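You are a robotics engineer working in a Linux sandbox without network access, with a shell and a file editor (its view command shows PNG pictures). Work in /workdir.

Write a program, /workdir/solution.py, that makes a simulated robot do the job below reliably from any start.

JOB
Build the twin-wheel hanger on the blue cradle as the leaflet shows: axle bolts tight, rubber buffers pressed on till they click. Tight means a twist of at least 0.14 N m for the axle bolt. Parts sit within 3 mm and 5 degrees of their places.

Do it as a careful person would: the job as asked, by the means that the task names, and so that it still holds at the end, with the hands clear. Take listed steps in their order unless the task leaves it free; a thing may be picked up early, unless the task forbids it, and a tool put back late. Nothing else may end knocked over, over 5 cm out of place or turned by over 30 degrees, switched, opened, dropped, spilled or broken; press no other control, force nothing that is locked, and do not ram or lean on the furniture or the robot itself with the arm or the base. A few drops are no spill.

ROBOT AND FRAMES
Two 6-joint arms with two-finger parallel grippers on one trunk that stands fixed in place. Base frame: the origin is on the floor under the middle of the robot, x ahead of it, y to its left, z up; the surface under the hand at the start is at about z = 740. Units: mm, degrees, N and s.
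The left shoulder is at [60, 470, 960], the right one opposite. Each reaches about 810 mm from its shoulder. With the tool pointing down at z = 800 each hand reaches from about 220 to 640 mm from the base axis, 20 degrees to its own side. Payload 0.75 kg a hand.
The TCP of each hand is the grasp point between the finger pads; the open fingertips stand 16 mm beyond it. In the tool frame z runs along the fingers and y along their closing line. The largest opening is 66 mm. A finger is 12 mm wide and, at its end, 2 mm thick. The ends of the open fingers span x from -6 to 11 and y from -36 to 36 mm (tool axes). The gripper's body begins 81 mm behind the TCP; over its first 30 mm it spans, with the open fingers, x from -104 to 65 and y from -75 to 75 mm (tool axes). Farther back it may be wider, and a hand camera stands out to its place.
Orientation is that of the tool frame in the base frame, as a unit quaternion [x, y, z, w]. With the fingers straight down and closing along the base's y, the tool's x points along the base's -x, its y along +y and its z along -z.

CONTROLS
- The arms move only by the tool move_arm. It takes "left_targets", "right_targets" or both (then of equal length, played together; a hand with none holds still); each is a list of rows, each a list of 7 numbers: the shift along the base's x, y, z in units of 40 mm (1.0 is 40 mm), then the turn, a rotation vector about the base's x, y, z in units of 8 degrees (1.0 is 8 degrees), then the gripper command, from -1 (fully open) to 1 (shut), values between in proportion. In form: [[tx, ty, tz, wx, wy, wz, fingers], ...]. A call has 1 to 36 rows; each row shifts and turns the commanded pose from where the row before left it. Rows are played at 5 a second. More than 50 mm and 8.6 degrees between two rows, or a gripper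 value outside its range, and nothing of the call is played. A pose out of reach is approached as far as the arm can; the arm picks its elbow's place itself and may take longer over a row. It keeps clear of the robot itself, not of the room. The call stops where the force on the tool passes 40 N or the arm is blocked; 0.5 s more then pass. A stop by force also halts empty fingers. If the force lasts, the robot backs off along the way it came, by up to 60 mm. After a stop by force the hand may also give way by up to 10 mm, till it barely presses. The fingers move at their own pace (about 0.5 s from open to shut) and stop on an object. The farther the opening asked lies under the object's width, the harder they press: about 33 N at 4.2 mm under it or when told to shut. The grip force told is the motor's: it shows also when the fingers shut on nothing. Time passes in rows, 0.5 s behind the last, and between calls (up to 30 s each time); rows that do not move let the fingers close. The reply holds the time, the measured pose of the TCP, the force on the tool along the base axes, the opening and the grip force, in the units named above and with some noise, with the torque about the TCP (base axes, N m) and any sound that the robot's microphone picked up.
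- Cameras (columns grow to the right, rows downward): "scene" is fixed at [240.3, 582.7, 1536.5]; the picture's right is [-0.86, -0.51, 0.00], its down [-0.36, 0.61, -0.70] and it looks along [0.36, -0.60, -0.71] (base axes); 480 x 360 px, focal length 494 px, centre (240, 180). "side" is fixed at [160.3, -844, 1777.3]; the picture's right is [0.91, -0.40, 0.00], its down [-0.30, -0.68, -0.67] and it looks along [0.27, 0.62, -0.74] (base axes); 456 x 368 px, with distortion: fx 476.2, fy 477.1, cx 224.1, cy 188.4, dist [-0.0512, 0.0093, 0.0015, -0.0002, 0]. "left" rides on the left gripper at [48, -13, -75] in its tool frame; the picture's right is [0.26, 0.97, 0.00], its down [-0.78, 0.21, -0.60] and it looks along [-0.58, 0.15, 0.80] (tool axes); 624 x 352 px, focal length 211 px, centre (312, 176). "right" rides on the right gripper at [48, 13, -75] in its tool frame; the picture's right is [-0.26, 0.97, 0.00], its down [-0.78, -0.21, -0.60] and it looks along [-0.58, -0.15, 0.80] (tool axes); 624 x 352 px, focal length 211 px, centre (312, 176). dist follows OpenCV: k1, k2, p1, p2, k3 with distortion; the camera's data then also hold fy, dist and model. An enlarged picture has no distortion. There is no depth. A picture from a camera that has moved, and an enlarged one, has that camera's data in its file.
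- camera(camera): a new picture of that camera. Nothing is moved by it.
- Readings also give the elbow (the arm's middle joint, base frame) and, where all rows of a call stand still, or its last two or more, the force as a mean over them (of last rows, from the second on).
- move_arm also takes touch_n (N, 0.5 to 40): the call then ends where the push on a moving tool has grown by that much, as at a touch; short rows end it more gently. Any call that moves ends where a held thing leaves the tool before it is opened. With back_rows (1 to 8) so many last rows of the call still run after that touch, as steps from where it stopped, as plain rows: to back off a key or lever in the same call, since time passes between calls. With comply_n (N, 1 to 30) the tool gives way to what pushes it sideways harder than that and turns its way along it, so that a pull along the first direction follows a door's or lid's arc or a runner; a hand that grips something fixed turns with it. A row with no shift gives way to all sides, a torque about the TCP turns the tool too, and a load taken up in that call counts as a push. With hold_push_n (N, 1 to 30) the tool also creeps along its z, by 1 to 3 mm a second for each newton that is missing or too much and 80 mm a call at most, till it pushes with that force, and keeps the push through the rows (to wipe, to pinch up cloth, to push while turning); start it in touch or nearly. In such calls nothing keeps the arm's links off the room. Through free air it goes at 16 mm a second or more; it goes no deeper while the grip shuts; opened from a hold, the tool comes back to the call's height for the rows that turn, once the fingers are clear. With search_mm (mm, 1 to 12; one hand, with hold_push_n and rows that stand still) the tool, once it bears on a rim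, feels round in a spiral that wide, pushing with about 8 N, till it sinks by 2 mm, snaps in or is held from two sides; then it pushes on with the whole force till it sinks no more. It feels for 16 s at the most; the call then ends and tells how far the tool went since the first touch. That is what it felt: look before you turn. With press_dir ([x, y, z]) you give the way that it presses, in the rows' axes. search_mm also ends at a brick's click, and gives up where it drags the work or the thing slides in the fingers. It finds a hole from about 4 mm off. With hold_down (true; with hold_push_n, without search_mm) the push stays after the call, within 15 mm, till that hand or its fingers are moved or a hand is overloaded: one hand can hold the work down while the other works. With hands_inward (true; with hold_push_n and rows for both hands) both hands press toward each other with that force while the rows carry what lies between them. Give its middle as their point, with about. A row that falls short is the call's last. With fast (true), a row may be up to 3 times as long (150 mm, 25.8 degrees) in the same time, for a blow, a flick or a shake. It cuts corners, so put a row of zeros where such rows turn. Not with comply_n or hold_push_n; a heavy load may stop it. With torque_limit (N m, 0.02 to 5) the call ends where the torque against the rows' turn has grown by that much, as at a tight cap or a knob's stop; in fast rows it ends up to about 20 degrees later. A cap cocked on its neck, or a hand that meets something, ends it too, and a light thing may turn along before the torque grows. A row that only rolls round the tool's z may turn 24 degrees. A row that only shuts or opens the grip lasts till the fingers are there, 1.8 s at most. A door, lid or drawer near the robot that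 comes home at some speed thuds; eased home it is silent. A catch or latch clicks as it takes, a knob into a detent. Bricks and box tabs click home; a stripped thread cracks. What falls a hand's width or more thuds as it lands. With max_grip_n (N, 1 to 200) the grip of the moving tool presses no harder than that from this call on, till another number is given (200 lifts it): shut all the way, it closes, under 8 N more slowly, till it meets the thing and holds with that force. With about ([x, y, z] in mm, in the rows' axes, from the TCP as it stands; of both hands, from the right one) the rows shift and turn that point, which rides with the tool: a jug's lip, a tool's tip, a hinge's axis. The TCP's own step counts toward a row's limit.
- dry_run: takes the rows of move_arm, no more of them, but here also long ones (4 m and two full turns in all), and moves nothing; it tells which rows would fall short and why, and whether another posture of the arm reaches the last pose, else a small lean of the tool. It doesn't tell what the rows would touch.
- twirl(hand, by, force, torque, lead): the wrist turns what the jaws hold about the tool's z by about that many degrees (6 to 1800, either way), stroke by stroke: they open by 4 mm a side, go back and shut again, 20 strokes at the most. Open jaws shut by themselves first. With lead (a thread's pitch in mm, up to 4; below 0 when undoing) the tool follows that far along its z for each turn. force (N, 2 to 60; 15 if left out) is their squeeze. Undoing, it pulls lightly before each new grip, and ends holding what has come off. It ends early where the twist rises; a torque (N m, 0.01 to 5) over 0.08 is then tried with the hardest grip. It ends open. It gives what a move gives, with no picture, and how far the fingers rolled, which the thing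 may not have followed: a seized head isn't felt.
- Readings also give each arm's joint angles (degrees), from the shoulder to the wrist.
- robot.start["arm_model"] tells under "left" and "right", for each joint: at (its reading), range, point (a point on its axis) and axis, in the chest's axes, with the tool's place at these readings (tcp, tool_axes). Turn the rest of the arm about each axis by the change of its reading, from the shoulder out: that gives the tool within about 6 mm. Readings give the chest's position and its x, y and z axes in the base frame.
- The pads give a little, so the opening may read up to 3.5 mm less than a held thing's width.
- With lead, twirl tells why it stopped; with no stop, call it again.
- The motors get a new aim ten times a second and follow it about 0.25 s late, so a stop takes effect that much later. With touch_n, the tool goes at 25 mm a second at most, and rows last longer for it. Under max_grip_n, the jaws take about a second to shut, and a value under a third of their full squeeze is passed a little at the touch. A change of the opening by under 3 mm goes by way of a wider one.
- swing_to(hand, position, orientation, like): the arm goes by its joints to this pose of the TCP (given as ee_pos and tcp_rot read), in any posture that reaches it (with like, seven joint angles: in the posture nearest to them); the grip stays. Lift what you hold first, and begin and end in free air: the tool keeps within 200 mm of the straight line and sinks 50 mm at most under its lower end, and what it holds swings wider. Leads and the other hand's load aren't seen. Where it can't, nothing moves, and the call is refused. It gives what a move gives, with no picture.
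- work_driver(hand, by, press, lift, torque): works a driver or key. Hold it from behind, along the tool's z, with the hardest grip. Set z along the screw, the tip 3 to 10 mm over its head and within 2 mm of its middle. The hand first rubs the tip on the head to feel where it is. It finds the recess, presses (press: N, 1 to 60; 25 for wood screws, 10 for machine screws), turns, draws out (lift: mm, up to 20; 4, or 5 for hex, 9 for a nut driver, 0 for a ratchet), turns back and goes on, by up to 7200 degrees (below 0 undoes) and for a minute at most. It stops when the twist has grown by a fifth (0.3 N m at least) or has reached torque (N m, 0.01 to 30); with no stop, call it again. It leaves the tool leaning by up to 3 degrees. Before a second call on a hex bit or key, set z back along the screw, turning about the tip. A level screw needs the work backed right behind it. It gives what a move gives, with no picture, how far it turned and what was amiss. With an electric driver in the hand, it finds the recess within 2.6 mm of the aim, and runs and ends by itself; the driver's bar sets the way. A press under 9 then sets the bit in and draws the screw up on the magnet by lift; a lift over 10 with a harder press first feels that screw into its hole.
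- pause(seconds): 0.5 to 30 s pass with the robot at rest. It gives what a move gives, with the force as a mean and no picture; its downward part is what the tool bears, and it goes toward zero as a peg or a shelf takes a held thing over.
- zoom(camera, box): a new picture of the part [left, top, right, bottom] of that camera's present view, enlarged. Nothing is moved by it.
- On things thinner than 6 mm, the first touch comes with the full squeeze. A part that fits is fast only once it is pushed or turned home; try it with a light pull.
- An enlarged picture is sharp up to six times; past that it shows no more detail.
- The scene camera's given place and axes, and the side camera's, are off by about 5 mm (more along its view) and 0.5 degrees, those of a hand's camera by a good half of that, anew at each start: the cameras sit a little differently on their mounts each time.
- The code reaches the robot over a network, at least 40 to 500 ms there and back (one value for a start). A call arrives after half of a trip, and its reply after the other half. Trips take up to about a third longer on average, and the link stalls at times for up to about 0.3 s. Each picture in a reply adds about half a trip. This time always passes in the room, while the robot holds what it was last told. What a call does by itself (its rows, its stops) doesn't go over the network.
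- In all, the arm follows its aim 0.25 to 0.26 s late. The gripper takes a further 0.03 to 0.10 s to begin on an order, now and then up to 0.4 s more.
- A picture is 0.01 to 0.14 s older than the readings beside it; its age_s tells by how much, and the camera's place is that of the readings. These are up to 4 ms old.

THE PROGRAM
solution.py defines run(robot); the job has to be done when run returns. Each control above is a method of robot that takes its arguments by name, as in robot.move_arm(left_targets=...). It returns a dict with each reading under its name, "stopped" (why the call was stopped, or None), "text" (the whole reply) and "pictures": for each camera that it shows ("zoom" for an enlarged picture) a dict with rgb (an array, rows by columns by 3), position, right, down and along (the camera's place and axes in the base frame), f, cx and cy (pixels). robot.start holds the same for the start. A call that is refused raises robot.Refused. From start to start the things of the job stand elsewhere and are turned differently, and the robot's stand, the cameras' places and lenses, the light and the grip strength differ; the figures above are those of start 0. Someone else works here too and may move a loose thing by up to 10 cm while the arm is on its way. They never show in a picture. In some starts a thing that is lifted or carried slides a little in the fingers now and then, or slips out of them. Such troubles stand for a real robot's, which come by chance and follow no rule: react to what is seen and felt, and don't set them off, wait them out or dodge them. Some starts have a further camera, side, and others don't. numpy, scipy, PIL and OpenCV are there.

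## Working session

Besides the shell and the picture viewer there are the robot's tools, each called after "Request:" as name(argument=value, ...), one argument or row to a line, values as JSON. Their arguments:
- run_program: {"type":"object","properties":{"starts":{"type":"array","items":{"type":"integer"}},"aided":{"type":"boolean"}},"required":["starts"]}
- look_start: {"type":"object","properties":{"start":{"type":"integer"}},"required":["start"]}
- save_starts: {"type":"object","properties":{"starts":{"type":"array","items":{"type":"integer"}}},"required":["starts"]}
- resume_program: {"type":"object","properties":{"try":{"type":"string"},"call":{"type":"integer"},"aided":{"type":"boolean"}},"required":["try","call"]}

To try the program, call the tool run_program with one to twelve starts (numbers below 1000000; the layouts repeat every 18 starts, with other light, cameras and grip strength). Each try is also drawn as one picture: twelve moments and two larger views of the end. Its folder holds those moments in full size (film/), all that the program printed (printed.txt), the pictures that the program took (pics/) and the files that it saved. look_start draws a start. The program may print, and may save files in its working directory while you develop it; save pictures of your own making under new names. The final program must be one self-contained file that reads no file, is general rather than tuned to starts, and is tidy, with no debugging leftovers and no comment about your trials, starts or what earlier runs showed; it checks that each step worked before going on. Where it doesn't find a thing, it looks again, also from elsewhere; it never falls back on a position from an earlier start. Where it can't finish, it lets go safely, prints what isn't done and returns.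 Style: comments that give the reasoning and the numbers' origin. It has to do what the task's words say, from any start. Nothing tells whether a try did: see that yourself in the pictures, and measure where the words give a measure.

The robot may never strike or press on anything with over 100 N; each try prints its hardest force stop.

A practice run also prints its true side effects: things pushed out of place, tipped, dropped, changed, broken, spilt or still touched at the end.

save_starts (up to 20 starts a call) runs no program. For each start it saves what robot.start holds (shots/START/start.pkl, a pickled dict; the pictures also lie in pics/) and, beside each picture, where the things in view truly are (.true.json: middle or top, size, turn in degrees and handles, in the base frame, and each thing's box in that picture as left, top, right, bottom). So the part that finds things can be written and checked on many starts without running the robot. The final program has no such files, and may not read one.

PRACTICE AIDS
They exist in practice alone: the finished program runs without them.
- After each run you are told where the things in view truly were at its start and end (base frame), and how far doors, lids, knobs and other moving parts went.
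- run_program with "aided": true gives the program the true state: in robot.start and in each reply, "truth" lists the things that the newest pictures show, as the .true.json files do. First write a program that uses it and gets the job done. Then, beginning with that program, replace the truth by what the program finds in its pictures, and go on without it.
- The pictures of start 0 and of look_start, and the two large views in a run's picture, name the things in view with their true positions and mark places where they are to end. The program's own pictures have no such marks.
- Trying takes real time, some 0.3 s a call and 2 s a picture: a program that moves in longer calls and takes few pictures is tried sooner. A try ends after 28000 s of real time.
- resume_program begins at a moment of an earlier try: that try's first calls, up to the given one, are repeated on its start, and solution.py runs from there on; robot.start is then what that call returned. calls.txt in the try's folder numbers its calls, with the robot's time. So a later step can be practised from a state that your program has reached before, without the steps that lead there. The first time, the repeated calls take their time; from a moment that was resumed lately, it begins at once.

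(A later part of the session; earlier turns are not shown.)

```bash
cd /workdir && cat src/a_math.py src/b_shapes.py src/d_things.py
```

```text
from copy import copy
from functools import lru_cache, partial
from itertools import product

import cv2
import numpy as np
from scipy.spatial import ConvexHull
from scipy.spatial.transform import Rotation


# ----------------------------------------------------------------------------------------------
# Poses (4 x 4 matrices, mm and degrees)
# ----------------------------------------------------------------------------------------------

UP = np.array([0.0, 0.0, 1.0])
RAD = np.pi / 180
norm = np.linalg.norm


def unit(v):
    v = np.asarray(v, float)
    return v / np.maximum(norm(v, axis=-1, keepdims=True), 1e-12)


def rot(v):
    return Rotation.from_rotvec(np.array(v, float), degrees=True).as_matrix()


def rotvec(R):
    return Rotation.from_matrix(np.array(R)).as_rotvec(degrees=True)


def rx(a):
    c, s = np.cos(a * RAD), np.sin(a * RAD)
    return np.array([[1, 0, 0], [0, c, -s], [0, s, c]])


def ry(a):
    c, s = np.cos(a * RAD), np.sin(a * RAD)
    return np.array([[c, 0, s], [0, 1, 0], [-s, 0, c]])


def rz(a):
    c, s = np.cos(a * RAD), np.sin(a * RAD)
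    return np.array([[c, -s, 0], [s, c, 0], [0, 0, 1]])


def pose(p=(0, 0, 0), R=None):
    T = np.eye(4)
    T[:3, 3] = p
    if R is not None:
        T[:3, :3] = R
    return T


def inv(T):
    return pose(-T[:3, :3].T @ T[:3, 3], T[:3, :3].T)


def app(T, X):
    return np.asarray(X, float) @ T[:3, :3].T + T[:3, 3]


def about(point, R):
    """The motion that turns everything by R about a point."""
    point = np.asarray(point, float)
    return pose(point - R @ point, R)


def wrap(a, period=360.0):
    return (a + period / 2) % period - period / 2


def heading(v):
    return np.degrees(np.arctan2(v[1], v[0]))


def angle(a, b):
    return np.degrees(np.arccos(np.clip(unit(a) @ unit(b), -1, 1)))


def turn_onto(a, b):
    """The shortest rotation that takes direction a to direction b."""
    return rot(unit(np.cross(a, b)) * angle(a, b))


# ----------------------------------------------------------------------------------------------
# Shapes: each gives its outline as seen from an eye, where rays hit it and how far points are from it
# ----------------------------------------------------------------------------------------------

# Typical colours. Only the direction of the contrast between two of them is used.
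COLOURS = dict(bench=(150, 152, 150), blue=(95, 135, 175), wood=(225, 190, 140), dark=(55, 55, 58),
               brass=(150, 108, 20), red=(175, 45, 40), white=(245, 238, 220), zinc=(205, 205, 208),
               steel=(150, 150, 150), black=(18, 18, 17), hole=(30, 27, 22))
MATERIAL = {name: i for i, name in enumerate(COLOURS)}


def along(a, b, step):
    """Points spread along a straight edge, clear of its corners, with their direction."""
    n = max(1, int(norm(b - a) / step))
    s = (np.arange(n)[:, None] + 0.5) / n
    return a + s * (b - a), np.tile(unit(b - a), (n, 1))


def circle(centre, radius, step):
    a = np.linspace(0, 2 * np.pi, max(12, int(2 * np.pi * radius / step)), endpoint=False)
    out = np.c_[np.cos(a), np.sin(a), 0 * a]
    return centre + radius * out, np.cross(UP, out), out


class Hull:
    """The convex solid round some corners. With creases, edges between two seen faces count too."""

    def __init__(self, corners, material, creases=False):
        self.corners, self.material, self.creases = np.array(corners, float), MATERIAL[material], creases
        hull = ConvexHull(self.corners)
        planes, face = np.unique(hull.equations.round(5) + 0.0, axis=0, return_inverse=True)
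        self.normals, self.offsets, face = planes[:, :3], -planes[:, 3], face.ravel()
        self.edges = []
        for i, triangle in enumerate(hull.simplices):
            for k, j in enumerate(hull.neighbors[i]):
                if face[i] < face[j]:
                    a, b = self.corners[np.delete(triangle, k)]
                    forward = np.cross(b - a, self.corners[triangle[k]] - a) @ self.normals[face[i]] > 0
                    self.edges.append((*((a, b) if forward else (b, a)), face[i], face[j]))

    def outline(self, eye, step):
        """Edges run anticlockwise round the faces that are turned to the eye."""
        front = self.normals @ eye > self.offsets
        return [along(*((a, b) if front[f] else (b, a)), step) for a, b, f, g in self.edges
                if front[f] != front[g] or (self.creases and front[f])]

    def hit(self, eye, rays):
        slope = rays @ self.normals.T
        t = (self.offsets - self.normals @ eye) / np.where(abs(slope) < 1e-9, 1e-9, slope)
        enter = np.where(slope < 0, t, -np.inf).max(1)
        leave = np.where(slope >= 0, t, np.inf).min(1)
        return np.where((enter < leave) & (enter > 0), enter, np.inf)

    def gap(self, X):
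        return (X @ self.normals.T - self.offsets).max(1)


def box(x0, x1, y0, y1, z0, z1, material, creases=False):
    return Hull(list(product((x0, x1), (y0, y1), (z0, z1))), material, creases)


class Cylinder:
    """An upright cylinder; ends tells which of its two rims are sharp enough to be measured."""

    def __init__(self, x, y, radius, z0, z1, material, ends=(True, True), creases=False):
        self.centre, self.radius, self.z0, self.z1 = np.array([x, y, 0.0]), radius, z0, z1
        self.material, self.ends, self.creases = MATERIAL[material], ends, creases

    def outline(self, eye, step):
        edges = []
        for z, sign, sharp in ((self.z0, -1, self.ends[0]), (self.z1, 1, self.ends[1])):
            X, T, out = circle(self.centre + z * UP, self.radius, step)
            wall, face = ((eye - X) * out).sum(1) > 0, sign * (eye[2] - z) > 0
            keep = ((wall != face) | (self.creases and face)) & sharp
            edges.append((X[keep], T[keep] * (sign if face else -sign)))
        d = (eye - self.centre)[:2]
        if norm(d) > 1.3 * self.radius:
            for sign in (1, -1):
                p = self.centre + rz(heading(d) + sign * np.degrees(np.arccos(self.radius / norm(d))))[:, 0] * self.radius
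                edges.append(along(*[p + self.z0 * UP, p + self.z1 * UP][::sign], step))
        return edges

    def hit(self, eye, rays):
        o = (eye - self.centre)[:2]
        a, b = np.maximum((rays[:, :2] ** 2).sum(1), 1e-12), rays[:, :2] @ o
        disc = b * b - a * (o @ o - self.radius ** 2)
        root = np.sqrt(np.maximum(disc, 0))
        tz = (np.array([self.z0, self.z1]) - eye[2]) / np.where(abs(rays[:, 2:]) < 1e-9, 1e-9, rays[:, 2:])
        enter, leave = np.maximum((-b - root) / a, tz.min(1)), np.minimum((-b + root) / a, tz.max(1))
        return np.where((disc > 0) & (enter < leave) & (enter > 0), enter, np.inf)

    def gap(self, X):
        return np.maximum(norm(X[:, :2] - self.centre[:2], axis=1) - self.radius, np.maximum(self.z0 - X[:, 2], X[:, 2] - self.z1))


class Spot:
    """A round mark on a top face, such as the mouth of a hole."""

    def __init__(self, x, y, radius, z, material):
        self.centre, self.radius, self.material = np.array([x, y, z + 0.02]), radius, MATERIAL[material]
        self.creases = True

    def outline(self, eye, step):
        return [circle(self.centre, self.radius, step)[:2]] if eye[2] > self.centre[2] else []

    def hit(self, eye, rays):
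        t = (self.centre[2] - eye[2]) / np.minimum(rays[:, 2], -1e-9)
        inside = norm(eye[:2] + t[:, None] * rays[:, :2] - self.centre[:2], axis=1) < self.radius
        return np.where(inside & (t > 0), t, np.inf)

    def gap(self, X):
        return norm(X - self.centre, axis=1)


class Body:
    """A rigid thing: shapes to be measured, further ones that only hide things, and a pose."""

    def __init__(self, name, shapes, hiding=(), T=None):
        self.name, self.shapes, self.hiding, self.T = name, list(shapes), list(hiding), T
        self.held, self.centre = False, np.zeros(3)

    @property
    def p(self):
        return self.T[:3, 3]

    @property
    def middle(self):
        return app(self.T, self.centre)

    def outline(self, eye, step):
        local = app(inv(self.T), eye)
        found = [(X, D, np.full(len(X), i)) for i, s in enumerate(self.shapes) for X, D in s.outline(local, step)]
        X, D, index = (np.concatenate(part) for part in zip(*found, (np.zeros((0, 3)), np.zeros((0, 3)), np.zeros(0, int))))
        return app(self.T, X), D @ self.T[:3, :3].T, index

    def gap(self, X):
        """How far the nearest of these points is outside the body (a lower bound; below 0 inside)."""
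        local = app(inv(self.T), X)
        return min(shape.gap(local).min() for shape in self.shapes + self.hiding)


def cast(bodies, eye, rays):
    """Distance and material of what each unit ray meets first (the bench if nothing else)."""
    depth, material = np.full(len(rays), np.inf), np.full(len(rays), MATERIAL['bench'])
    for body in bodies:
        local, local_rays = app(inv(body.T), eye), rays @ body.T[:3, :3]
        for shape in body.shapes + body.hiding:
            t = shape.hit(local, local_rays)
            material[t < depth] = shape.material
            depth = np.minimum(depth, t)
    return depth, material


# ----------------------------------------------------------------------------------------------
# The things of the job. Sizes were measured in enlarged pictures; each origin is on the underside.
# ----------------------------------------------------------------------------------------------

BENCH = 740.0
CRADLE_TOP = 16.0
PINS, PIN_TOP = (-25.0, -67.2), 9.0         # x on the cradle; height over its top
FRAME_SEAT = pose([45.0, 0, CRADLE_TOP])    # the frame's origin (middle of its crossbar) on the cradle
PLATE, FORK_UNDER, FORK_TOP, STUD_TOP = 4.0, 23.4, 27.2, 15.5
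AXLE_Y, STUD_Y = 50.0, 108.0
SIDES = dict(left=1, right=-1)


def make_cradle():
    z = CRADLE_TOP
    shapes = [box(-90, 89, -122, 122, 0, z, 'blue')]
    shapes += [box(-40, 21, s * 21.5, s * 79.6, z, z + PLATE, 'wood') for s in (1, -1)]
    shapes += [Cylinder(x, 0, 3.4, z + PIN_TOP - 0.1, z + PIN_TOP, 'steel', (False, True)) for x in PINS]
    return Body('cradle', shapes, [Cylinder(x, 0, 4.8, z, z + PIN_TOP - 3, 'steel') for x in PINS])


def make_frame():
    shapes = [box(-22, 22, -118, 118, 0, PLATE, 'dark'), box(-130, -22, -18, 18, 0, PLATE, 'dark')]
    shapes += [Spot(x - FRAME_SEAT[0, 3], 0, 5.35, PLATE, 'steel') for x in PINS]
    for s in (1, -1):
        y0, y1 = s * AXLE_Y - 13, s * AXLE_Y + 13
        shapes += [box(-13, 33, y0, y1, FORK_UNDER, FORK_TOP, 'dark', True), box(29, 33, y0, y1, 0, FORK_UNDER, 'dark'),
                   box(22, 29, y0, y1, 0, PLATE, 'dark'), Spot(0, s * AXLE_Y, 7.1, FORK_TOP, 'steel'),
                   Spot(0, s * AXLE_Y, 3.85, PLATE, 'hole'), Cylinder(0, s * STUD_Y, 3, PLATE, STUD_TOP, 'steel')]
    frame = Body('frame', shapes)
    frame.centre, frame.radius = np.array([-40, 0, 10]), 110
    frame.corners = np.array([(x, s * y, 0) for x, y in ((-130, 18), (-22, 118), (22, 118), (33, 63)) for s in (1, -1)])
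    return frame


# Where the small parts stand on their board: x along it and the height of their undersides.
ON_BOARD, BOARD_ROWS = dict(bush=(25, 20), washer=(-25, 29), buffer=(-75, 20)), (26, -26)


def make_board():
    shapes = [box(-100, 100, -52, 52, 0, 20, 'wood')] + [Spot(75, y, 4.1, 20, 'hole') for y in BOARD_ROWS]
    x, z = ON_BOARD['washer']
    return Body('board', shapes, [Cylinder(x, y, 9, 20, z, 'wood') for y in BOARD_ROWS])


PART_NAMES = ('wheel', 'bush', 'washer', 'bolt', 'buffer')


def hexagon(across_flats, z):
    return [(*rz(30 + 60 * k)[:2, 0] * across_flats / 2 / np.cos(30 * RAD), z) for k in range(6)]


class Part(Body):
    """A round part, upright when its z points up. The fingers hold it at the height grip, where it is
    width wide, and reach below under that height. Rests gives each tilt at which it can lie on a floor,
    with the height of its origin then."""

    def __init__(self, name):
        self.rests = dict(bush={0: 0, 78: 5.7, 180: 27}, bolt={80: 3.8}, buffer={0: 0, 90: 9}).get(name, {0: 0})
        if name == 'wheel':         # the upper lip of the grooved rim
            self.height, self.grip, self.width, self.below = 18.0, 16.5, 56.0, 10.0
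            shapes = [Cylinder(0, 0, 28, 15, 17, 'white', (False, True), True), Spot(0, 0, 7.2, 17, 'hole')]
            hiding = [Cylinder(0, 0, 24, 3, 15, 'white'), Cylinder(0, 0, 28, 0, 3, 'white')]
        elif name == 'bush':        # the flange
            self.height, self.grip, self.width, self.below = 27.0, 25.5, 22.0, 4.5
            shapes = [Cylinder(0, 0, 11, 24, 27, 'brass', creases=True), Cylinder(0, 0, 5.8, 0, 24, 'brass'), Spot(0, 0, 5.3, 27, 'brass')]
            hiding = []
        elif name == 'washer':
            self.height, self.grip, self.width, self.below = 2.0, 1.0, 22.0, 4.2
            shapes, hiding = [Cylinder(0, 0, 11, 0, 2, 'zinc'), Spot(0, 0, 4.3, 2, 'hole')], []
        elif name == 'bolt':        # the head, across its corners
            self.height, self.grip, self.width, self.below = 42.0, 36.0, 22.0, 4.0
            shapes = [Hull(hexagon(19, 30.5) + hexagon(19, 41.2), 'steel', True), Cylinder(0, 0, 4, 0.6, 30.5, 'steel', (False, False)),
                      Cylinder(0, 0, 3.5, 0, 0.6, 'steel', (True, False))]
            hiding = []
        else:
            self.height, self.grip, self.width, self.below = 19.0, 13.0, 18.0, 6.0
            shapes, hiding = [Cylinder(0, 0, 9, 0, 18, 'red')], []      # its rounded top looks 1 mm lower
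        super().__init__(name, shapes, hiding)
        self.centre, self.radius = self.height / 2 * UP, max(self.width, self.height) / 2
        self.corners = np.array(hexagon(self.width, 0) + hexagon(self.width, self.height))

    def resting(self, tilt, yaw):
        """Its pose at rest on a floor at z = 0, its middle over the origin and its top tilted toward the yaw."""
        R = rz(yaw) @ ry(tilt)
        return pose([*(-R[:2, 2] * self.height / 2), self.rests[tilt]], R)


# Cross-sections of a finger in the tool's frame: z, then x from and to, and y from and to, counted from
# half the opening. The first two span its wedge, whose inner face falls back by 4.6 degrees.
TIP_Z, TIP_X = 16.0, (-2.2, 7.7)
FINGER_WEDGE = [(TIP_Z, *TIP_X, 0.15, 1.8), (-58, -25.7, 23.3, 6.15, 31.8)]
FINGER_ROOT = [(-40, -21, 21, 4, 26), (-47, -23, 27, 4, 28), (-53, -25, 30, 4, 30), (-80, -25, 30, 4, 38)]


def make_fingers(opening, tool):
    def hull(sections, side):
        return Hull([(x, side * y, z) for z, x0, x1, y0, y1 in sections for x in (x0, x1) for y in (y0, y1)], 'black')
    return [Body('finger', [hull(FINGER_WEDGE, s)], [hull(FINGER_ROOT, s)], tool @ pose([0, s * opening / 2, 0])) for s in (1, -1)]
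```

```bash
cd /workdir && cat src/e_arm.py
```

```text
# ----------------------------------------------------------------------------------------------
# The arms
# ----------------------------------------------------------------------------------------------

# Links as in robot.start["arm_model"]. The upper arm has a kink of 59.55 mm.
UPPER_ARM, KINK, FOREARM, HAND = np.hypot(300, 59.55), np.degrees(np.arctan2(59.55, 300)), 300.0, 199.75
# The joints' ranges less a margin for their lag; the wrist keeps clear of its singular, straight pose.
LOWEST, HIGHEST = np.array([-150, -80, 26, -165, 12, -170]), np.array([150, 68.5, 165, 165, 121, 170])
SOFTNESS = np.array([0.3, 0.21, 0.16, 0.7, 0.58, 5.5])      # degrees for each N m, from pressing on the bench
FULLY_OPEN = 66.0


def chain(q):
    """A point on each joint's axis, the axes and the tool's pose, all from the shoulder."""
    waist = rz(q[0])
    forearm = waist @ ry(q[1] + q[2])
    rolled = forearm @ rz(q[3])
    R = rolled @ ry(q[4]) @ rz(q[5])
    elbow = UPPER_ARM * (waist @ ry(q[1] + KINK))[:, 2]
    wrist = elbow + FOREARM * forearm[:, 2]
    return (np.array([0 * UP, 0 * UP, elbow, wrist, wrist, wrist]),
            np.array([UP, waist[:, 1], waist[:, 1], forearm[:, 2], rolled[:, 1], R[:, 2]]), pose(wrist + HAND * R[:, 2], R))


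def jacobian(q, point=(0, 0, 0)):
    """The shift (mm) of a point in the tool's frame and the tool's turn, for each degree of each joint."""
    points, axes, T = chain(q)
    return np.r_[np.cross(axes, app(T, point) - points).T * RAD, axes.T]


def joints_for(T):
    """The elbow-up joint angles for a tool pose given from the shoulder; out of reach the arm is straight."""
    wrist = T[:3, 3] - HAND * T[:3, 2]
    d, slope = norm(wrist), angle(UP, wrist)
    a, b = (np.degrees(np.arccos(np.clip((m * m + d * d - n * n) / (2 * m * d), -1, 1)))
            for m, n in ((UPPER_ARM, FOREARM), (FOREARM, UPPER_ARM)))
    M = (rz(heading(wrist)) @ ry(slope + b)).T @ T[:3, :3]
    return np.array([heading(wrist), slope - a - KINK, a + b + KINK, heading(M[:, 2]), angle(UP, M[:, 2]), heading([-M[2, 0], M[2, 1]])])


def tool_axes(azimuth, lean):
    """Fingers down, closing level, their tips swung by lean toward the azimuth; the camera is behind them."""
    return rz(azimuth) @ ry(180 - lean)


def pose_error(wanted, actual, point=(0, 0, 0)):
    return np.r_[app(wanted, point) - app(actual, point), rotvec(wanted[:3, :3] @ actual[:3, :3].T)]


class Trouble(Exception):
    """Something did not go as planned; the step may be tried again."""


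class Arm:
    """One arm, moved by true poses.

    Two errors lie between a command and the truth. The joints lag behind their aims by their sag and by a
    band of friction: both are learnt from the readings (lag) and added to each command. The readings are
    off by joint offsets, which the hand's camera measures (offsets, shift), and by a small rest that holds
    only near the last picture (local)."""

    def __init__(self, robot, side):
        self.robot, self.side = robot, side
        self.shoulder = np.round(robot.start['chest position']) + [60, 470 * SIDES[side], 0]
        self.offsets, self.shift, self.local = np.zeros(6), np.zeros(3), np.eye(4)
        # All places are counted from the cradle, so the shift and the waist also take up the error of its first guess.
        askew = np.r_[1, np.zeros(5), np.cross(UP, self.shoulder - [500, 0, 0]) * RAD]
        self.model_doubt = np.diag([0.7, 0.6, 0.6, 2, 1.2, 2.5, 15, 15, 2]) ** 2 + 1.5 ** 2 * np.outer(askew, askew)
        self.lag = np.r_[np.zeros(6), 0.22, 0.85, 0.36, 0.12, 0.05, 0.3]
        self.lag_doubt = np.diag(np.r_[0.1, 0.4, 0.4, 0.3, 0.3, 0.3, 0.08, 0.12, 0.12, 0.06, 0.04, 0.08]) ** 2
        self.way, self.opening, self.load = np.zeros(6), FULLY_OPEN, 0.0
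        self.part = self.in_hand = self.source = self.aim = self.grey = None
        self.held_width, self.troubles, self.clicked = 0.0, 0, False
        self.take(robot.start)
        self.mount = inv(self.read) @ Picture(robot.start['pictures'][side]).read

    # ---- readings and the model ----

    def take(self, reply):
        self.read = pose(reply[self.side + '_ee_pos'], Rotation.from_quat(reply[self.side + '_tcp_rot']).as_matrix())
        self.q = joints_for(pose(-self.shoulder) @ self.read)
        self.width = reply[self.side + '_gripper_width']
        self.twist = reply[self.side + '_moment'][2]
        self.clicked |= any(line.startswith('heard') and ('snap' in line or 'click' in line) for line in reply['text'].splitlines())
        self.carry_along()

    def carry_along(self):
        if self.part:
            self.part.T = self.T @ self.in_hand

    def model(self, q):
        return pose(self.shoulder + self.shift) @ chain(q + self.offsets)[2]

    @property
    def T(self):
        return self.local @ self.model(self.q)

    def joints(self, T):
        return joints_for(pose(-self.shoulder - self.shift) @ inv(self.local) @ T) - self.offsets

    def sag(self, q, push=0.0):
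        """How far the aims must lie from the joints to bear the arm and its load, and to push down (N)."""
        points, axes, T = chain(q)
        elbow, wrist = points[2], points[3]
        # Weights in N with their places and the number of joints that bear them.
        weights = ((6.0, elbow * 2 / 3, 2), (5.6, (elbow + wrist) / 2, 3), (7.5, app(T, [-20, 0, -100]), 6),
                   (self.load - push, app(T, [0, 0, 10]), 6))
        return SOFTNESS * sum(w / 1000 * (np.cross(p - points, UP) * axes).sum(1) * (np.arange(6) < n) for w, p, n in weights)

    def aim_for(self, q, push=0.0):
        return q + self.sag(q, push) + self.lag[:6] + self.way * self.lag[6:]

    def learn_lag(self, travelled):
        """A Kalman step on the joints that were at an edge of their band. Aims jitter by 0.7 mm and 0.25 degrees."""
        self.lag_doubt[:6, :6] += np.diag([0.3, 1, 1, 1, 1, 1]) * 0.2 ** 2 * min(0.02 + travelled / 150, 1)
        use = (abs(self.way) == 1) | (np.arange(6) >= 3)
        to_joints = np.linalg.inv(jacobian(self.q))
        noise = to_joints @ np.diag([0.7] * 3 + [0.25] * 3) ** 2 @ to_joints.T + 0.07 ** 2 * np.eye(6)
        H = np.c_[np.eye(6), np.diag(self.way)][use]
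        gain = self.lag_doubt @ H.T @ np.linalg.inv(H @ self.lag_doubt @ H.T + noise[use][:, use])
        self.lag += gain @ np.clip(self.aim - self.aim_for(self.q), -1, 1)[use]
        self.lag_doubt -= gain @ H @ self.lag_doubt

    # ---- commands ----

    def swing(self, q):
        """Goes to these joints by an absolute command; rows are relative, so this tells where the aim is."""
        aim = np.clip(q, LOWEST - 3, HIGHEST + 1) + self.sag(q) + self.lag[:6]
        T = pose(self.shoulder) @ chain(aim)[2]
        like = np.insert(aim * ([-1, 1, 1, -1, 1, -1] if self.side == 'left' else 1), 2, 0)
        self.take(self.robot.swing_to(hand=self.side, position=T[:3, 3].tolist(), like=like.tolist(),
                                      orientation=Rotation.from_matrix(T[:3, :3]).as_quat().tolist()))
        self.aim, self.way = aim, np.zeros(6)

    def play(self, aims, **options):
        """Plays a row for each aim (more if it is too long for one)."""
        poses, rows = [chain(u)[2] for u in [self.aim, *aims]], []
        for a, b in zip(poses, poses[1:]):
            step = pose_error(b, a)
            n = int(max(norm(step[:3]) / 48, norm(step[3:]) / 8.4)) + 1
            rows += [[*(step[:3] / n / 40).tolist(), *(step[3:] / n / 8).tolist(), float(1 - 2 * self.opening / FULLY_OPEN)]] * n
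        self.aim = aims[-1]
        for i in range(0, len(rows), 36):
            reply = self.robot.move_arm(**{self.side + '_targets': rows[i:i + 36]}, **options)
            self.take(reply)
            if reply['stopped']:
                raise Trouble(f"the {self.side} arm was {reply['stopped']}")

    def aims_along(self, path, push=0.0):
        """Aims that take the joints along a path; each is put at the edge of its band that it moves toward."""
        aims, rest = [], self.q.copy()
        for q in path:
            moving = abs(q - rest) > 0.08
            self.way, rest = np.where(moving, np.sign(q - rest), self.way), np.where(moving, q, rest)
            aims.append(self.aim_for(q, push))
        return aims

    def follow(self, path, speed=40.0, opening=None, fingers_first=False, push=None):
        """Along a path of joint angles at up to speed mm a row, easing out so that nothing overshoots.
        With a push (N, downward) the tool is in touch with something; otherwise it has to arrive."""
        path = np.array([self.q, *path])
        if abs(np.diff(path, axis=0)).max() > 90:
            raise Trouble(f'the {self.side} wrist would have to turn over on its way')
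        poses = [chain(q)[2] for q in path]
        steps = [pose_error(b, a) for a, b in zip(poses, poses[1:])]
        length = np.cumsum([0] + [max(norm(s[:3]), 5 * norm(s[3:]), 4.5 * abs(d).max(), 1e-6) for s, d in zip(steps, np.diff(path, axis=0))])
        marks, step = [length[-1]], min(speed, 5.0)
        while marks[0] > 1.3 * step:
            marks.insert(0, marks[0] - step)
            step = min(speed, 2.5 * step)
        self.opening = self.opening if opening is None else opening
        aims = self.aims_along(np.array([np.interp(marks, length, joint) for joint in path.T]).T, push or 0)
        self.play([self.aim] * fingers_first + aims + aims[-1:] * int(length[-1] > 40))
        if push is None:
            short = pose_error(chain(path[-1])[2], chain(self.q)[2])
            if norm(short[:3]) > 18 or norm(short[3:]) > 5:     # three times what the joints' friction explains
                raise Trouble(f'the {self.side} arm did not get where it was sent')
            self.learn_lag(length[-1])

    def line(self, goal, start=None):
        """Joint angles along the straight way to a pose."""
        start = self.T if start is None else start
        step = pose_error(goal, start)
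        n = int(max(norm(step[:3]) / 10, norm(step[3:]) / 4)) + 1
        return [self.joints(pose(start[:3, 3] + step[:3] * s, rot(step[3:] * s) @ start[:3, :3])) for s in np.arange(1, n + 1) / n]

    def nudge(self, goal, point):
        """One small step that brings a point of the tool toward its goal; gives the shift that was commanded.

        Each mm of command adds jitter, so steps are kept short, and a joint doesn't turn back across its
        band for a small gain: the others make up for it, at the price of a degree or so of the tool's tilt."""
        scale = np.array([0.2, 0.2, 0.4, 1.5, 1.5, 1.5])
        moving, turning_back = np.array([100, 30, 30, 60, 80, 5]), np.array([60, 150, 100, 0, 0, 8])
        A, error = jacobian(self.q, point) / scale[:, None], pose_error(goal, self.T, point) / scale
        options = []
        for free in product((True, False), repeat=4):
            B = A * np.r_[free[:3], True, True, free[3]]
            step = np.linalg.solve(B.T @ B + np.diag(moving), B.T @ error)
            options.append((((B @ step - error) ** 2 + moving * step ** 2 + turning_back * (step * self.way < 0)).sum(), step))
        step = min(options, key=lambda option: option[0])[1]
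        way = np.where(abs(step) > [0, 0, 0, 0.05, 0.03, 0], np.sign(step), self.way)
        aim, self.way = self.aim + step + (way - self.way) * self.lag[6:], way
        self.play([aim])
        return jacobian(self.q, point)[:3] @ step

    def settle(self, goal, point, within=0.5, tries=4):
        for _ in range(tries):
            error = pose_error(goal, self.T, point)
            if norm(error[:2]) < within and abs(error[2]) < 1.2 and norm(error[3:]) < 2:
                break
            self.nudge(goal, point)

    def lower(self, goal, point, step=1.5, give=8.0, guided=-np.inf, patience=0):
        """Takes a point of the tool straight down to its goal, and tells how high over that it ends.

        The arm is soft, so a touch shows as a command that runs ahead of the tool: give (mm) of that, 2 to 3 N,
        ends it. With patience it first feels round for a hole in so many steps of a spiral. Under the height
        guided, the hole leads the way and nothing is corrected sideways."""
        ahead, felt = 0.0, 0
        for _ in range(80 + patience):
            error = pose_error(goal, self.T, point)[:3]
            height, touching = -error[2], ahead > give
            if height < 0.4 or (touching and (felt >= patience or height < guided)):
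                break
            felt += touching
            aside = -error * [1, 1, 0] if height < guided else 0.06 * felt * rz(35 * felt)[:, 0]
            down = 0 if touching else min(step, max(height / 2, 0.6))
            commanded = self.nudge(pose(aside + (height - down) * UP) @ goal, point)
            ahead = max(ahead - commanded[2] - height - pose_error(goal, self.T, point)[2], 0)
        return -pose_error(goal, self.T, point)[2]

    def relax(self):
        """Puts each aim in the middle of its band: the arm stays where it is and presses on nothing."""
        self.way = np.zeros(6)
        self.play([self.aim_for(self.q)])

    def set_fingers(self, opening, **options):
        self.opening = min(opening, FULLY_OPEN)
        self.play([self.aim] * 2, **options)

    # ---- the hand's camera ----

    def look(self, *spots):
        """A picture, and an enlarged one of each spot (centre, radius)."""
        view = View(Picture(self.robot.camera(camera=self.side)['pictures'][self.side]), self.T @ self.mount)
        view.q, view.grey, view.fingers = self.q, self.grey, make_fingers(self.width, inv(self.mount))
        view.mask_fingers(view.pictures[0])
        for centre, radius in spots:
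            self.enlarge(view, centre, radius)
        return view

    def enlarge(self, view, centre, radius):
        wide = view.pictures[0]
        depth = max(app(inv(view.T), centre)[2], 20)
        half = wide.size / 2 * np.clip(2.3 * radius * wide.f / depth / wide.size[1], 1 / 6, 0.8)     # sharp up to six times
        middle = np.clip(view.project(centre), half, wide.size - half)
        reply = self.robot.zoom(camera=self.side, box=np.r_[middle - half, middle + half].tolist())
        view.pictures.append(Picture(reply['pictures']['zoom']))
        view.mask_fingers(view.pictures[-1])

    def find_mount(self, view):
        """The camera sits some mm off its given place on the hand: the fingers in its pictures tell where."""
        self.enlarge(view, app(self.T, [0, 0, 8]), 48)
        fingers, seen = make_fingers(self.width, np.eye(4)), View(view.pictures[0], self.mount.copy())
        seen.pictures = view.pictures
        for finger in fingers:
            finger.held = True
        found = fit(seen, fingers, [Freedom(seen, [3, 3, 3, 0.25, 0.25, 0.25])])
        if min(share for share, _ in found.values()) < 0.5:
            raise Trouble(f'the {self.side} fingers are not to be made out')
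        self.mount, view.T, view.fingers = seen.T, self.T @ seen.T, make_fingers(self.width, inv(seen.T))
        for picture in view.pictures:
            view.mask_fingers(picture)

    def sighting_jacobian(self, q):
        return np.c_[jacobian(q + self.offsets, self.mount[:3, 3]), np.eye(6, 3)]

    def camera_doubt(self, q):
        """How far the camera may be off the model: by its own doubt, and by 1 mm and 0.3 degrees that it can't explain."""
        H = self.sighting_jacobian(q)
        return H @ self.model_doubt @ H.T + np.diag([1.0] * 3 + [0.3] * 3) ** 2

    def believe(self, view, doubt):
        """A Kalman step on the model; and from here on the tool is taken to be where this fitted view puts it."""
        H = self.sighting_jacobian(view.q)
        before = self.camera_doubt(view.q)
        gain = self.model_doubt @ H.T @ np.linalg.inv(before)
        step = gain @ pose_error(view.T, self.model(view.q) @ self.mount)
        self.offsets, self.shift = self.offsets + step[:6], self.shift + step[6:]
        self.model_doubt = self.model_doubt - gain @ (before - doubt) @ gain.T
        self.local = view.T @ inv(self.mount) @ inv(self.model(view.q))
        self.carry_along()
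```

```bash
cd /workdir && cat src/c_vision.py src/f_find.py
```

```text
# ----------------------------------------------------------------------------------------------
# Pictures, and fitting the outlines of known shapes to the edges in them
# ----------------------------------------------------------------------------------------------

def tones(rgb):
    """Log brightness and two log colour ratios: their steps don't change with light or colour cast."""
    r, g, b = np.moveaxis(np.log(np.asarray(rgb, np.float32) + 14), -1, 0)
    return np.stack([(r + 2 * g + b) / 4, 1.4 * (r - b), 1.4 * (r + b - 2 * g)], -1)


def contrast_table():
    """For each inner and outer material the direction of the step across their edge; 0 if unknown."""
    t = tones(list(COLOURS.values())) * [0.5, 1, 1]
    table = unit(t[None] - t[:, None])
    steel = MATERIAL['steel']
    for other, name in enumerate(COLOURS):
        if name in ('blue', 'wood', 'brass', 'red'):
            table[steel, other, 0] = table[other, steel, 0] = 0
        elif name not in ('black', 'hole'):       # bright steel mirrors both light and dark
            table[steel, other] = table[other, steel] = 0
    return unit(table)


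CONTRAST = contrast_table()


class Picture:
    def __init__(self, data):
        self.rgb = np.ascontiguousarray(data['rgb'])
        self.f, self.centre = data['f'], np.array([data['cx'], data['cy']])
        self.size = np.array(self.rgb.shape[1::-1])
        u, _, vt = np.linalg.svd(np.array([data['right'], data['down'], data['along']], float).T)
        self.read = pose(data['position'], u @ vt)      # the camera's pose as the motors tell it
        self.tones = tones(cv2.GaussianBlur(self.rgb.astype(np.float32), (0, 0), 0.7))
        self.blocked = np.zeros(self.rgb.shape[:2], np.uint8)

    def project(self, X):
        return X[..., :2] / np.maximum(X[..., 2:], 1e-3) * self.f + self.centre

    def rays(self, uv):
        n = (np.asarray(uv, float) - self.centre) / self.f
        return unit(np.concatenate([n, np.ones_like(n[..., :1])], -1))

    def sample(self, image, uv):
        uv = (uv - 0.5).astype(np.float32)
        return cv2.remap(image, uv[..., 0], uv[..., 1], cv2.INTER_LINEAR, borderMode=cv2.BORDER_REPLICATE)

    def shows(self, uv, margin=3, over_fingers=False):
        inside = ((uv > margin) & (uv < self.size - margin)).all(-1)
        col, row = np.moveaxis(np.clip(uv, 0, self.size - 1).astype(int), -1, 0)
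        return inside & (over_fingers | (self.blocked[row, col] == 0))


class View:
    """Pictures that one camera took at rest. T is the best guess of that camera's true pose."""

    def __init__(self, picture, T):
        self.pictures, self.T, self.read = [picture], T, picture.read
        self.fingers = []       # posed in the camera's frame

    @property
    def p(self):
        return self.T[:3, 3]

    def camera(self, picture):
        return self.T @ inv(self.read) @ picture.read

    def mask_fingers(self, picture):
        step = 4
        uv = np.stack(np.meshgrid(*[np.arange(step / 2, n, step) for n in picture.size]), -1)
        depth, _ = cast(self.fingers, np.zeros(3), picture.rays(uv.reshape(-1, 2)))
        mask = cv2.resize(np.isfinite(depth).reshape(uv.shape[:2]).astype(np.uint8), picture.rgb.shape[1::-1],
                          interpolation=cv2.INTER_NEAREST)
        picture.blocked = cv2.dilate(mask, np.ones((2 * step + 1, 2 * step + 1), np.uint8))

    def project(self, X, picture=None):
        picture = picture or self.pictures[0]
        return picture.project(app(inv(self.camera(picture)), X))

    def on_plane(self, uv, z, picture=None):
        picture = picture or self.pictures[0]
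        C = self.camera(picture)
        rays = picture.rays(uv) @ C[:3, :3].T
        return C[:3, 3] + rays * ((z - C[2, 3]) / np.minimum(rays[..., 2], -1e-3))[..., None]


class Edges:
    """The visible outline points of one body in one picture."""

    def __init__(self, view, picture, body, scene, spacing=5.0):
        self.view, self.picture, self.body = view, picture, body
        C = view.camera(picture)
        eye = C[:3, 3]
        X, D, index = body.outline(eye, float(np.clip(spacing * norm(body.p - eye) / picture.f, 0.5, 6)))
        Xc = app(inv(C), X)
        uv = picture.project(Xc)
        keep = (Xc[:, 2] > 15) & picture.shows(uv, 3, body.held)
        X, D, Xc, uv, index = X[keep], D[keep], Xc[keep], uv[keep], index[keep]
        run = unit(picture.project(Xc + 0.1 * D @ C[:3, :3]) - uv)
        normal = np.c_[-run[:, 1], run[:, 0]]
        # A ray just inside and one just outside the edge tell if it is hidden, and what lies behind it.
        distance = norm(Xc, axis=1)
        side = normal * (0.15 * picture.f / distance)[:, None]
        fingers = [Body(f.name, f.shapes, f.hiding, view.T @ f.T) for f in view.fingers if body.held]
        depth, material = cast([body] + [b for b in scene if b is not body] + fingers, eye,
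                               picture.rays(np.r_[uv - side, uv + side]) @ C[:3, :3].T)
        (inside, outside), (inner, outer) = depth.reshape(2, -1), material.reshape(2, -1)
        own = np.array([s.material for s in body.shapes])[index]
        creases = np.array([getattr(s, 'creases', False) for s in body.shapes])[index]
        keep = (np.minimum(inside, outside) > distance - 1.5) & (inner == own) & ((outer != own) | creases)
        self.X, self.uv, self.normal, self.index = X[keep], uv[keep], normal[keep], index[keep]
        self.local = app(inv(body.T), self.X)
        self.contrast = CONTRAST[own[keep], outer[keep]]

    def __len__(self):
        return len(self.X)

    def profile(self, reach):
        """Strength of an edge of the expected kind at each pixel step across the outline."""
        steps = np.arange(-reach - 1, reach + 2.0)
        uv = self.uv[:, None] + steps[:, None] * self.normal[:, None]
        run = np.c_[self.normal[:, 1], -self.normal[:, 0]][:, None]
        values = sum(self.picture.sample(self.picture.tones, uv + k * run) for k in (-1.3, 0, 1.3)) / 3
        slope = (values[:, 2:] - values[:, :-2]) / 2
        strength = np.where(self.contrast.any(1)[:, None], (slope * self.contrast[:, None]).sum(2), abs(slope[..., 0]))
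        return np.maximum(strength, 0) * self.picture.shows(uv[:, 1:-1], 1, self.body.held)

    def jacobian(self, freedom):
        """Pixels across the outline for a standard deviation of each of the freedom's six moves."""
        sign = sum(1 if thing is self.body else -1 if thing is self.view else 0 for thing in freedom.things)
        if sign == 0:
            return np.zeros((len(self), 6))
        C = self.view.camera(self.picture)
        Xc = app(inv(C), self.X)
        g = np.c_[self.normal, -(self.normal * Xc[:, :2]).sum(1) / Xc[:, 2]] * self.picture.f / Xc[:, 2:] @ C[:3, :3].T
        F = freedom.frame
        return sign * np.c_[g @ F[:3, :3], np.cross(self.X - F[:3, 3], g) @ F[:3, :3] * RAD] @ freedom.root


class Freedom:
    """Bodies or views that may move as one, by 3 shifts and 3 turns in a frame's axes. Sigma gives six
    standard deviations or their covariance; after a fit, doubt is the covariance that is left."""

    def __init__(self, things, sigma, frame=None):
        self.things = things if isinstance(things, list) else [things]
        self.doubt = np.diag(np.maximum(sigma, 1e-4) ** 2) if np.ndim(sigma) == 1 else sigma
        self.root = np.linalg.cholesky(self.doubt)
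        self.frame = pose(self.things[0].p) if frame is None else frame.copy()
        self.steps = np.zeros(6)        # how far it has moved, in standard deviations

    @property
    def moved(self):
        return self.root @ self.steps

    def move(self, steps):
        step = self.root @ steps
        shift = self.frame[:3, :3] @ step[:3]
        motion = pose(shift) @ about(self.frame[:3, 3], rot(self.frame[:3, :3] @ step[3:]))
        for thing in self.things:
            thing.T = motion @ thing.T
        self.frame[:3, 3] += shift
        self.steps = self.steps + steps


FAINT, CLEAR = 0.012, 0.05      # edge strengths (log units a pixel): above the grain, and beyond doubt


def peaks(strength):
    """Local maxima of the profiles: their places to a fraction of a pixel, and how clear each is."""
    left, mid, right = strength[:, :-2], strength[:, 1:-1], strength[:, 2:]
    is_peak = (mid > left) & (mid >= right) & (mid > FAINT)
    place = np.arange(mid.shape[1]) - mid.shape[1] // 2 + 0.5 * (left - right) / np.minimum(left - 2 * mid + right, -1e-9) * is_peak
    return place, is_peak * mid / (mid + CLEAR)


def stacked(edges, freedoms):
    return np.vstack([np.hstack([e.jacobian(f) for f in freedoms]) for e in edges])


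def search(edges, freedoms, reach):
    """Cross-entropy search for the move that lays the most outline on edges, far from the first guess."""
    moved = np.concatenate([f.steps for f in freedoms])
    J = stacked(edges, freedoms)
    strength = np.vstack([e.profile(reach) for e in edges])
    thin = slice(None, None, len(J) // 300 + 1)
    J, strength = J[thin].astype(np.float32), strength[thin]
    strength = np.pad(strength ** 2 / (strength ** 2 + CLEAR ** 2), ((0, 0), (1, 1))).astype(np.float32)
    rng, rows = np.random.default_rng(0), np.arange(len(J))
    draws = rng.normal(size=(3000, len(moved))) - moved
    draws[0] = 0
    for slack in np.geomspace(max(reach / 8, 1.5), 1.0, 7):
        width = 2 * int(slack / 2) + 1
        wide = cv2.GaussianBlur(cv2.dilate(strength, np.ones((1, width))), (2 * int(2 * slack) + 1, 1), slack * 0.7)
        columns = np.clip(np.rint(draws.astype(np.float32) @ J.T) + reach + 1, 0, 2 * reach + 2).astype(int)
        score = wide[rows, columns].mean(1) - 0.003 * ((draws + moved) ** 2).sum(1)
        best = draws[np.argsort(-score)[:30]]
        # New draws round the best ones, scattered so that the outline moves by about the slack.
        scatter = np.linalg.cholesky(np.linalg.inv(J.T @ J / len(J) / (0.6 * slack) ** 2 + 6 * np.eye(len(moved))))
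        draws = np.r_[best, best[rng.integers(0, 30, 900)] + rng.normal(size=(900, len(moved))) @ scatter.T]
    for i, f in enumerate(freedoms):
        f.move(best[0, 6 * i:6 * i + 6])


def fit(views, bodies, freedoms, scene=(), coarse=True):
    """Moves the freedoms till the bodies' outlines lie on the pictures' edges.

    Returns, for each body, the share of its visible outline that was found and the number of points."""
    views = views if isinstance(views, list) else [views]
    scene = list(dict.fromkeys([*bodies, *scene]))

    def outlines():
        found = [Edges(v, p, b, scene) for v in views for p in v.pictures for b in bodies]
        return [e for e in found if len(e)]

    for scale in (2.5, 0.8) if coarse else ():
        edges = outlines()
        if edges:
            spread = norm(stacked(edges, freedoms), axis=1)
            search(edges, freedoms, int(np.clip(scale * np.percentile(spread, 80), 5, 90)))
    result = {b: (0.0, 0) for b in bodies}
    for gate in (5.0, 3.0, 2.0):
        edges = outlines()
        if not edges:
            break
        J = stacked(edges, freedoms)
        place, clear = peaks(np.vstack([e.profile(8) for e in edges]))
        moved = np.concatenate([f.steps for f in freedoms])
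        step, rows = np.zeros(len(moved)), np.arange(len(J))
        for _ in range(6):
            miss = place - (J @ step)[:, None]
            weight = clear * np.maximum(1 - (miss / gate) ** 2, 0) ** 2
            pick = weight.argmax(1)
            # Neighbouring points share their errors, so each counts as if it were 1.5 pixels unsure.
            w = weight[rows, pick] / 1.5 ** 2
            H = J.T @ (J * w[:, None]) + np.eye(len(moved))
            step = np.linalg.solve(H, J.T @ (w * place[rows, pick]) - moved)
        for i, f in enumerate(freedoms):
            own = slice(6 * i, 6 * i + 6)
            f.move(step[own])
            f.doubt = f.root @ np.linalg.inv(H)[own, own] @ f.root.T
        good = (abs(miss[rows, pick]) < 1.3) & (clear[rows, pick] > 0.25)
        owner = np.concatenate([np.full(len(e), bodies.index(e.body)) for e in edges])
        result = {b: (float(good[owner == i].sum() / max((owner == i).sum(), 1)), int((owner == i).sum()))
                  for i, b in enumerate(bodies)}
    return result


# ----------------------------------------------------------------------------------------------
# Finding things: patches of the right colour and shape in a map of the bench give first guesses
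# ----------------------------------------------------------------------------------------------

CELL = 3.0
GRID = np.stack(np.meshgrid(np.arange(200, 800, CELL), np.arange(-600, 600, CELL), [0.0], indexing='ij'), -1)[:, :, 0]


def ramp(x, zero, one):
    return np.clip((x - zero) / (one - zero), 0, 1)


def bench_map(view, z):
    """The view's tones as if everything lay at this height, and where it shows the bench at all."""
    picture = view.pictures[0]
    uv = view.project(GRID + z * UP)
    return picture.sample(picture.tones, uv), picture.shows(uv) & (app(inv(view.T), GRID + z * UP)[..., 2] > 0)


def likeness(t, material):
    """From 0 to 1, how much tones (taken against the bench's grey) look like a material."""
    light, warm, purple = np.moveaxis(t, -1, 0)
    plain = ramp(abs(warm), 0.45, 0.3)
    return dict(blue=ramp(warm, -0.25, -0.5), dark=ramp(light - 2 * purple, -0.15, -0.45) * plain,
                white=ramp(light, 0.15, 0.3) * plain, zinc=ramp(light, -0.05, 0.15) * ramp(abs(warm), 0.3, 0.15),
                wood=ramp(warm, 0.25, 0.4), red=ramp(purple, 0.4, 0.8) * ramp(warm, 0.4, 0.8),
                brass=ramp(warm, 1.0, 1.4) * ramp(purple, 0.2, 0))[material]


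def footprint(body, yaw):
    """A template: positive where the body shows its main material from above, negative in a band round it."""
    reach, band = (15, 7) if isinstance(body, Part) else (50, 9)
    xy = np.stack(np.meshgrid(*[np.arange(-reach, reach + 1) * CELL] * 2, [0.0], indexing='ij'), -1).reshape(-1, 3)
    eye = 1e5 * UP
    depth, seen = cast([Body('', body.shapes, body.hiding, pose(R=rz(yaw)))], eye, unit(xy - eye))
    inside = (seen == body.shapes[0].material).reshape(2 * reach + 1, -1)
    covered = np.isfinite(depth).reshape(inside.shape).astype(np.uint8)
    around = cv2.dilate(covered, np.ones((band, band))) > covered
    return np.float32(inside / inside.sum() - around / around.sum())


def open_map(view, z, known):
    """Tones against the bench's grey, and the cells that are in view and not taken by known things."""
    t, seen = bench_map(view, z)
    taken = np.zeros(seen.shape, np.uint8)
    taken[seen] = cast(known, view.p, unit(GRID[seen] + z * UP - view.p))[0] < np.inf
    return t - view.grey, seen & (cv2.dilate(taken, np.ones((3, 3))) == 0)


def apart(found, distance):
    """The best of the scored places, best first, less those that lie near a better one."""
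    best = []
    for guess in sorted(found, key=lambda g: -g[0]):
        if all(norm(guess[1] - other[1]) > distance for other in best):
            best.append(guess)
    return best


def matches(view, body, z, yaws, known):
    """Where the body's footprint matches the map: score (1 at best), place and yaw."""
    t, free = open_map(view, z, known)
    vote = np.float32((likeness(t, list(COLOURS)[body.shapes[0].material]) - 0.5) * free)
    scores = np.array([cv2.filter2D(vote, -1, footprint(body, yaw), borderType=cv2.BORDER_CONSTANT) for yaw in yaws])
    score = scores.max(0)
    tops = np.argwhere((score == cv2.dilate(score, np.ones((9, 9)))) & (score > 0.35))
    return apart([(score[i, j], GRID[i, j] + z * UP, yaws[scores[:, i, j].argmax()]) for i, j in tops], 20)


def specks(view, known):
    """Steel has no colour of its own. It shows as a speck of light and dark, as big as a bolt, on plain bench."""
    z = BENCH + 8
    t, free = open_map(view, z, known)
    around = cv2.medianBlur(np.uint8(np.clip(128 + 80 * t[..., 0], 0, 255)), 15) / 80 - 1.6
    free &= (abs(t[..., 1]) < 0.4) & (norm(GRID[..., :2] - view.p[:2], axis=-1) < 1.3 * (view.p[2] - z))
    contrast, found = abs(t[..., 0] - around) * free, []
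    for level in (0.07, 0.11, 0.17, 0.25):
        mask = cv2.morphologyEx(np.uint8(contrast > level), cv2.MORPH_CLOSE, np.ones((3, 3)))
        mask = cv2.morphologyEx(mask, cv2.MORPH_OPEN, np.ones((2, 2)))
        for contour in cv2.findContours(cv2.dilate(mask, np.ones((3, 3))), cv2.RETR_EXTERNAL, cv2.CHAIN_APPROX_NONE)[0]:
            (j, i), size, _ = cv2.minAreaRect(contour)
            width, length = (np.sort(size) - 1) * CELL
            speck = cv2.drawContours(np.zeros_like(mask), [contour], 0, 1, -1)
            ring = (cv2.dilate(speck, np.ones((7, 7))) > speck) & free
            if 28 < length < 62 and 9 < width < 38 and ring.any() and -0.6 < np.median(t[ring, 0]) < 0.3:
                alone = 1 - np.sqrt((contrast[ring] ** 2).mean() / (contrast[speck & mask > 0] ** 2).mean())
                found.append((alone * np.exp(-((length - 44) / 14) ** 2 - ((width - 22) / 12) ** 2), GRID[round(i), round(j)] + z * UP, 0))
    return apart([guess for guess in found if guess[0] > 0.15], 25)


def match_bolt(view, place, floor, known):
    """The poses of a lying bolt near a place that look most like the picture, each with its correlation.

    A bolt's outline is faint against the bench, but its shading is steady: bright steel is the lighter, the
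    higher the ray points that it mirrors. That is drawn for each heading and slid over the picture."""
    bolt, picture, step, half = Part('bolt'), view.pictures[-1], 0.8, 38
    X = place + np.stack(np.meshgrid(*[np.arange(-70, 71) * step] * 2, [0.0]), -1)[:, :, 0] @ turn_onto(UP, view.p - place).T
    rays, uv = unit(X - view.p), view.project(X, picture)
    t = picture.sample(cv2.GaussianBlur(picture.tones, (0, 0), 0.4 * step * picture.f / norm(view.p - place)), uv) - view.grey

    def grown(mask, mm):
        return cv2.distanceTransform(np.uint8(~mask), cv2.DIST_L2, 3) * step <= mm

    def detail(image, valid):
        blurred = [cv2.GaussianBlur(np.float32(x), (0, 0), 4 / step) for x in (image * valid, valid)]
        return np.float32(np.clip(image - blurred[0] / (blurred[1] + 1e-3), -0.4, 0.4) * valid)

    others = np.isfinite(cast(known, view.p, rays.reshape(-1, 3))[0]).reshape(uv.shape[:2]) & (floor < BENCH + 1)
    plain = picture.shows(uv) & ~grown(others, 1.5) & ~grown(abs(t[..., 1]) > 0.45, 1)
    seen = detail(t[..., 0], plain)
    found, middle = [], rays[70 - half:71 + half, 70 - half:71 + half]
    for yaw in range(0, 360, 10):
        bolt.T = pose([*place[:2], floor]) @ bolt.resting(80, yaw)
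        depth = cast([bolt], view.p, middle.reshape(-1, 3))[0].reshape(middle.shape[:2])
        own = np.isfinite(depth)
        normals = unit(np.cross(*np.gradient(middle * np.where(own, depth, depth[own].max())[..., None], axis=(0, 1))))
        mirrored = middle[..., 2] - 2 * (middle * normals).sum(-1) * normals[..., 2]
        drawn = np.where(own, 0.28 * mirrored - 0.2 + 0.6 * np.maximum(mirrored, 0) ** 4, -0.15 * grown(own, 2.5))
        window = np.float32(grown(own, 9))
        drawn = detail(cv2.GaussianBlur(drawn, (0, 0), 0.6), np.ones_like(own))
        slide = lambda image, template: cv2.matchTemplate(image, template, cv2.TM_CCORR)
        score = slide(seen, drawn) / np.sqrt((slide(seen ** 2, window) + 1) * (drawn ** 2).sum())
        i, j = np.unravel_index(score.argmax(), score.shape)
        ray = rays[i + half, j + half]
        found.append((score[i, j], pose(view.p + ray * (place[2] - view.p[2]) / ray[2] - place) @ bolt.T))
    tops = [this for i, this in enumerate(found) if this[0] >= max(found[i - 1][0], found[(i + 1) % len(found)][0], 0.25)]
    return sorted(tops, key=lambda top: -top[0])[:4]
```

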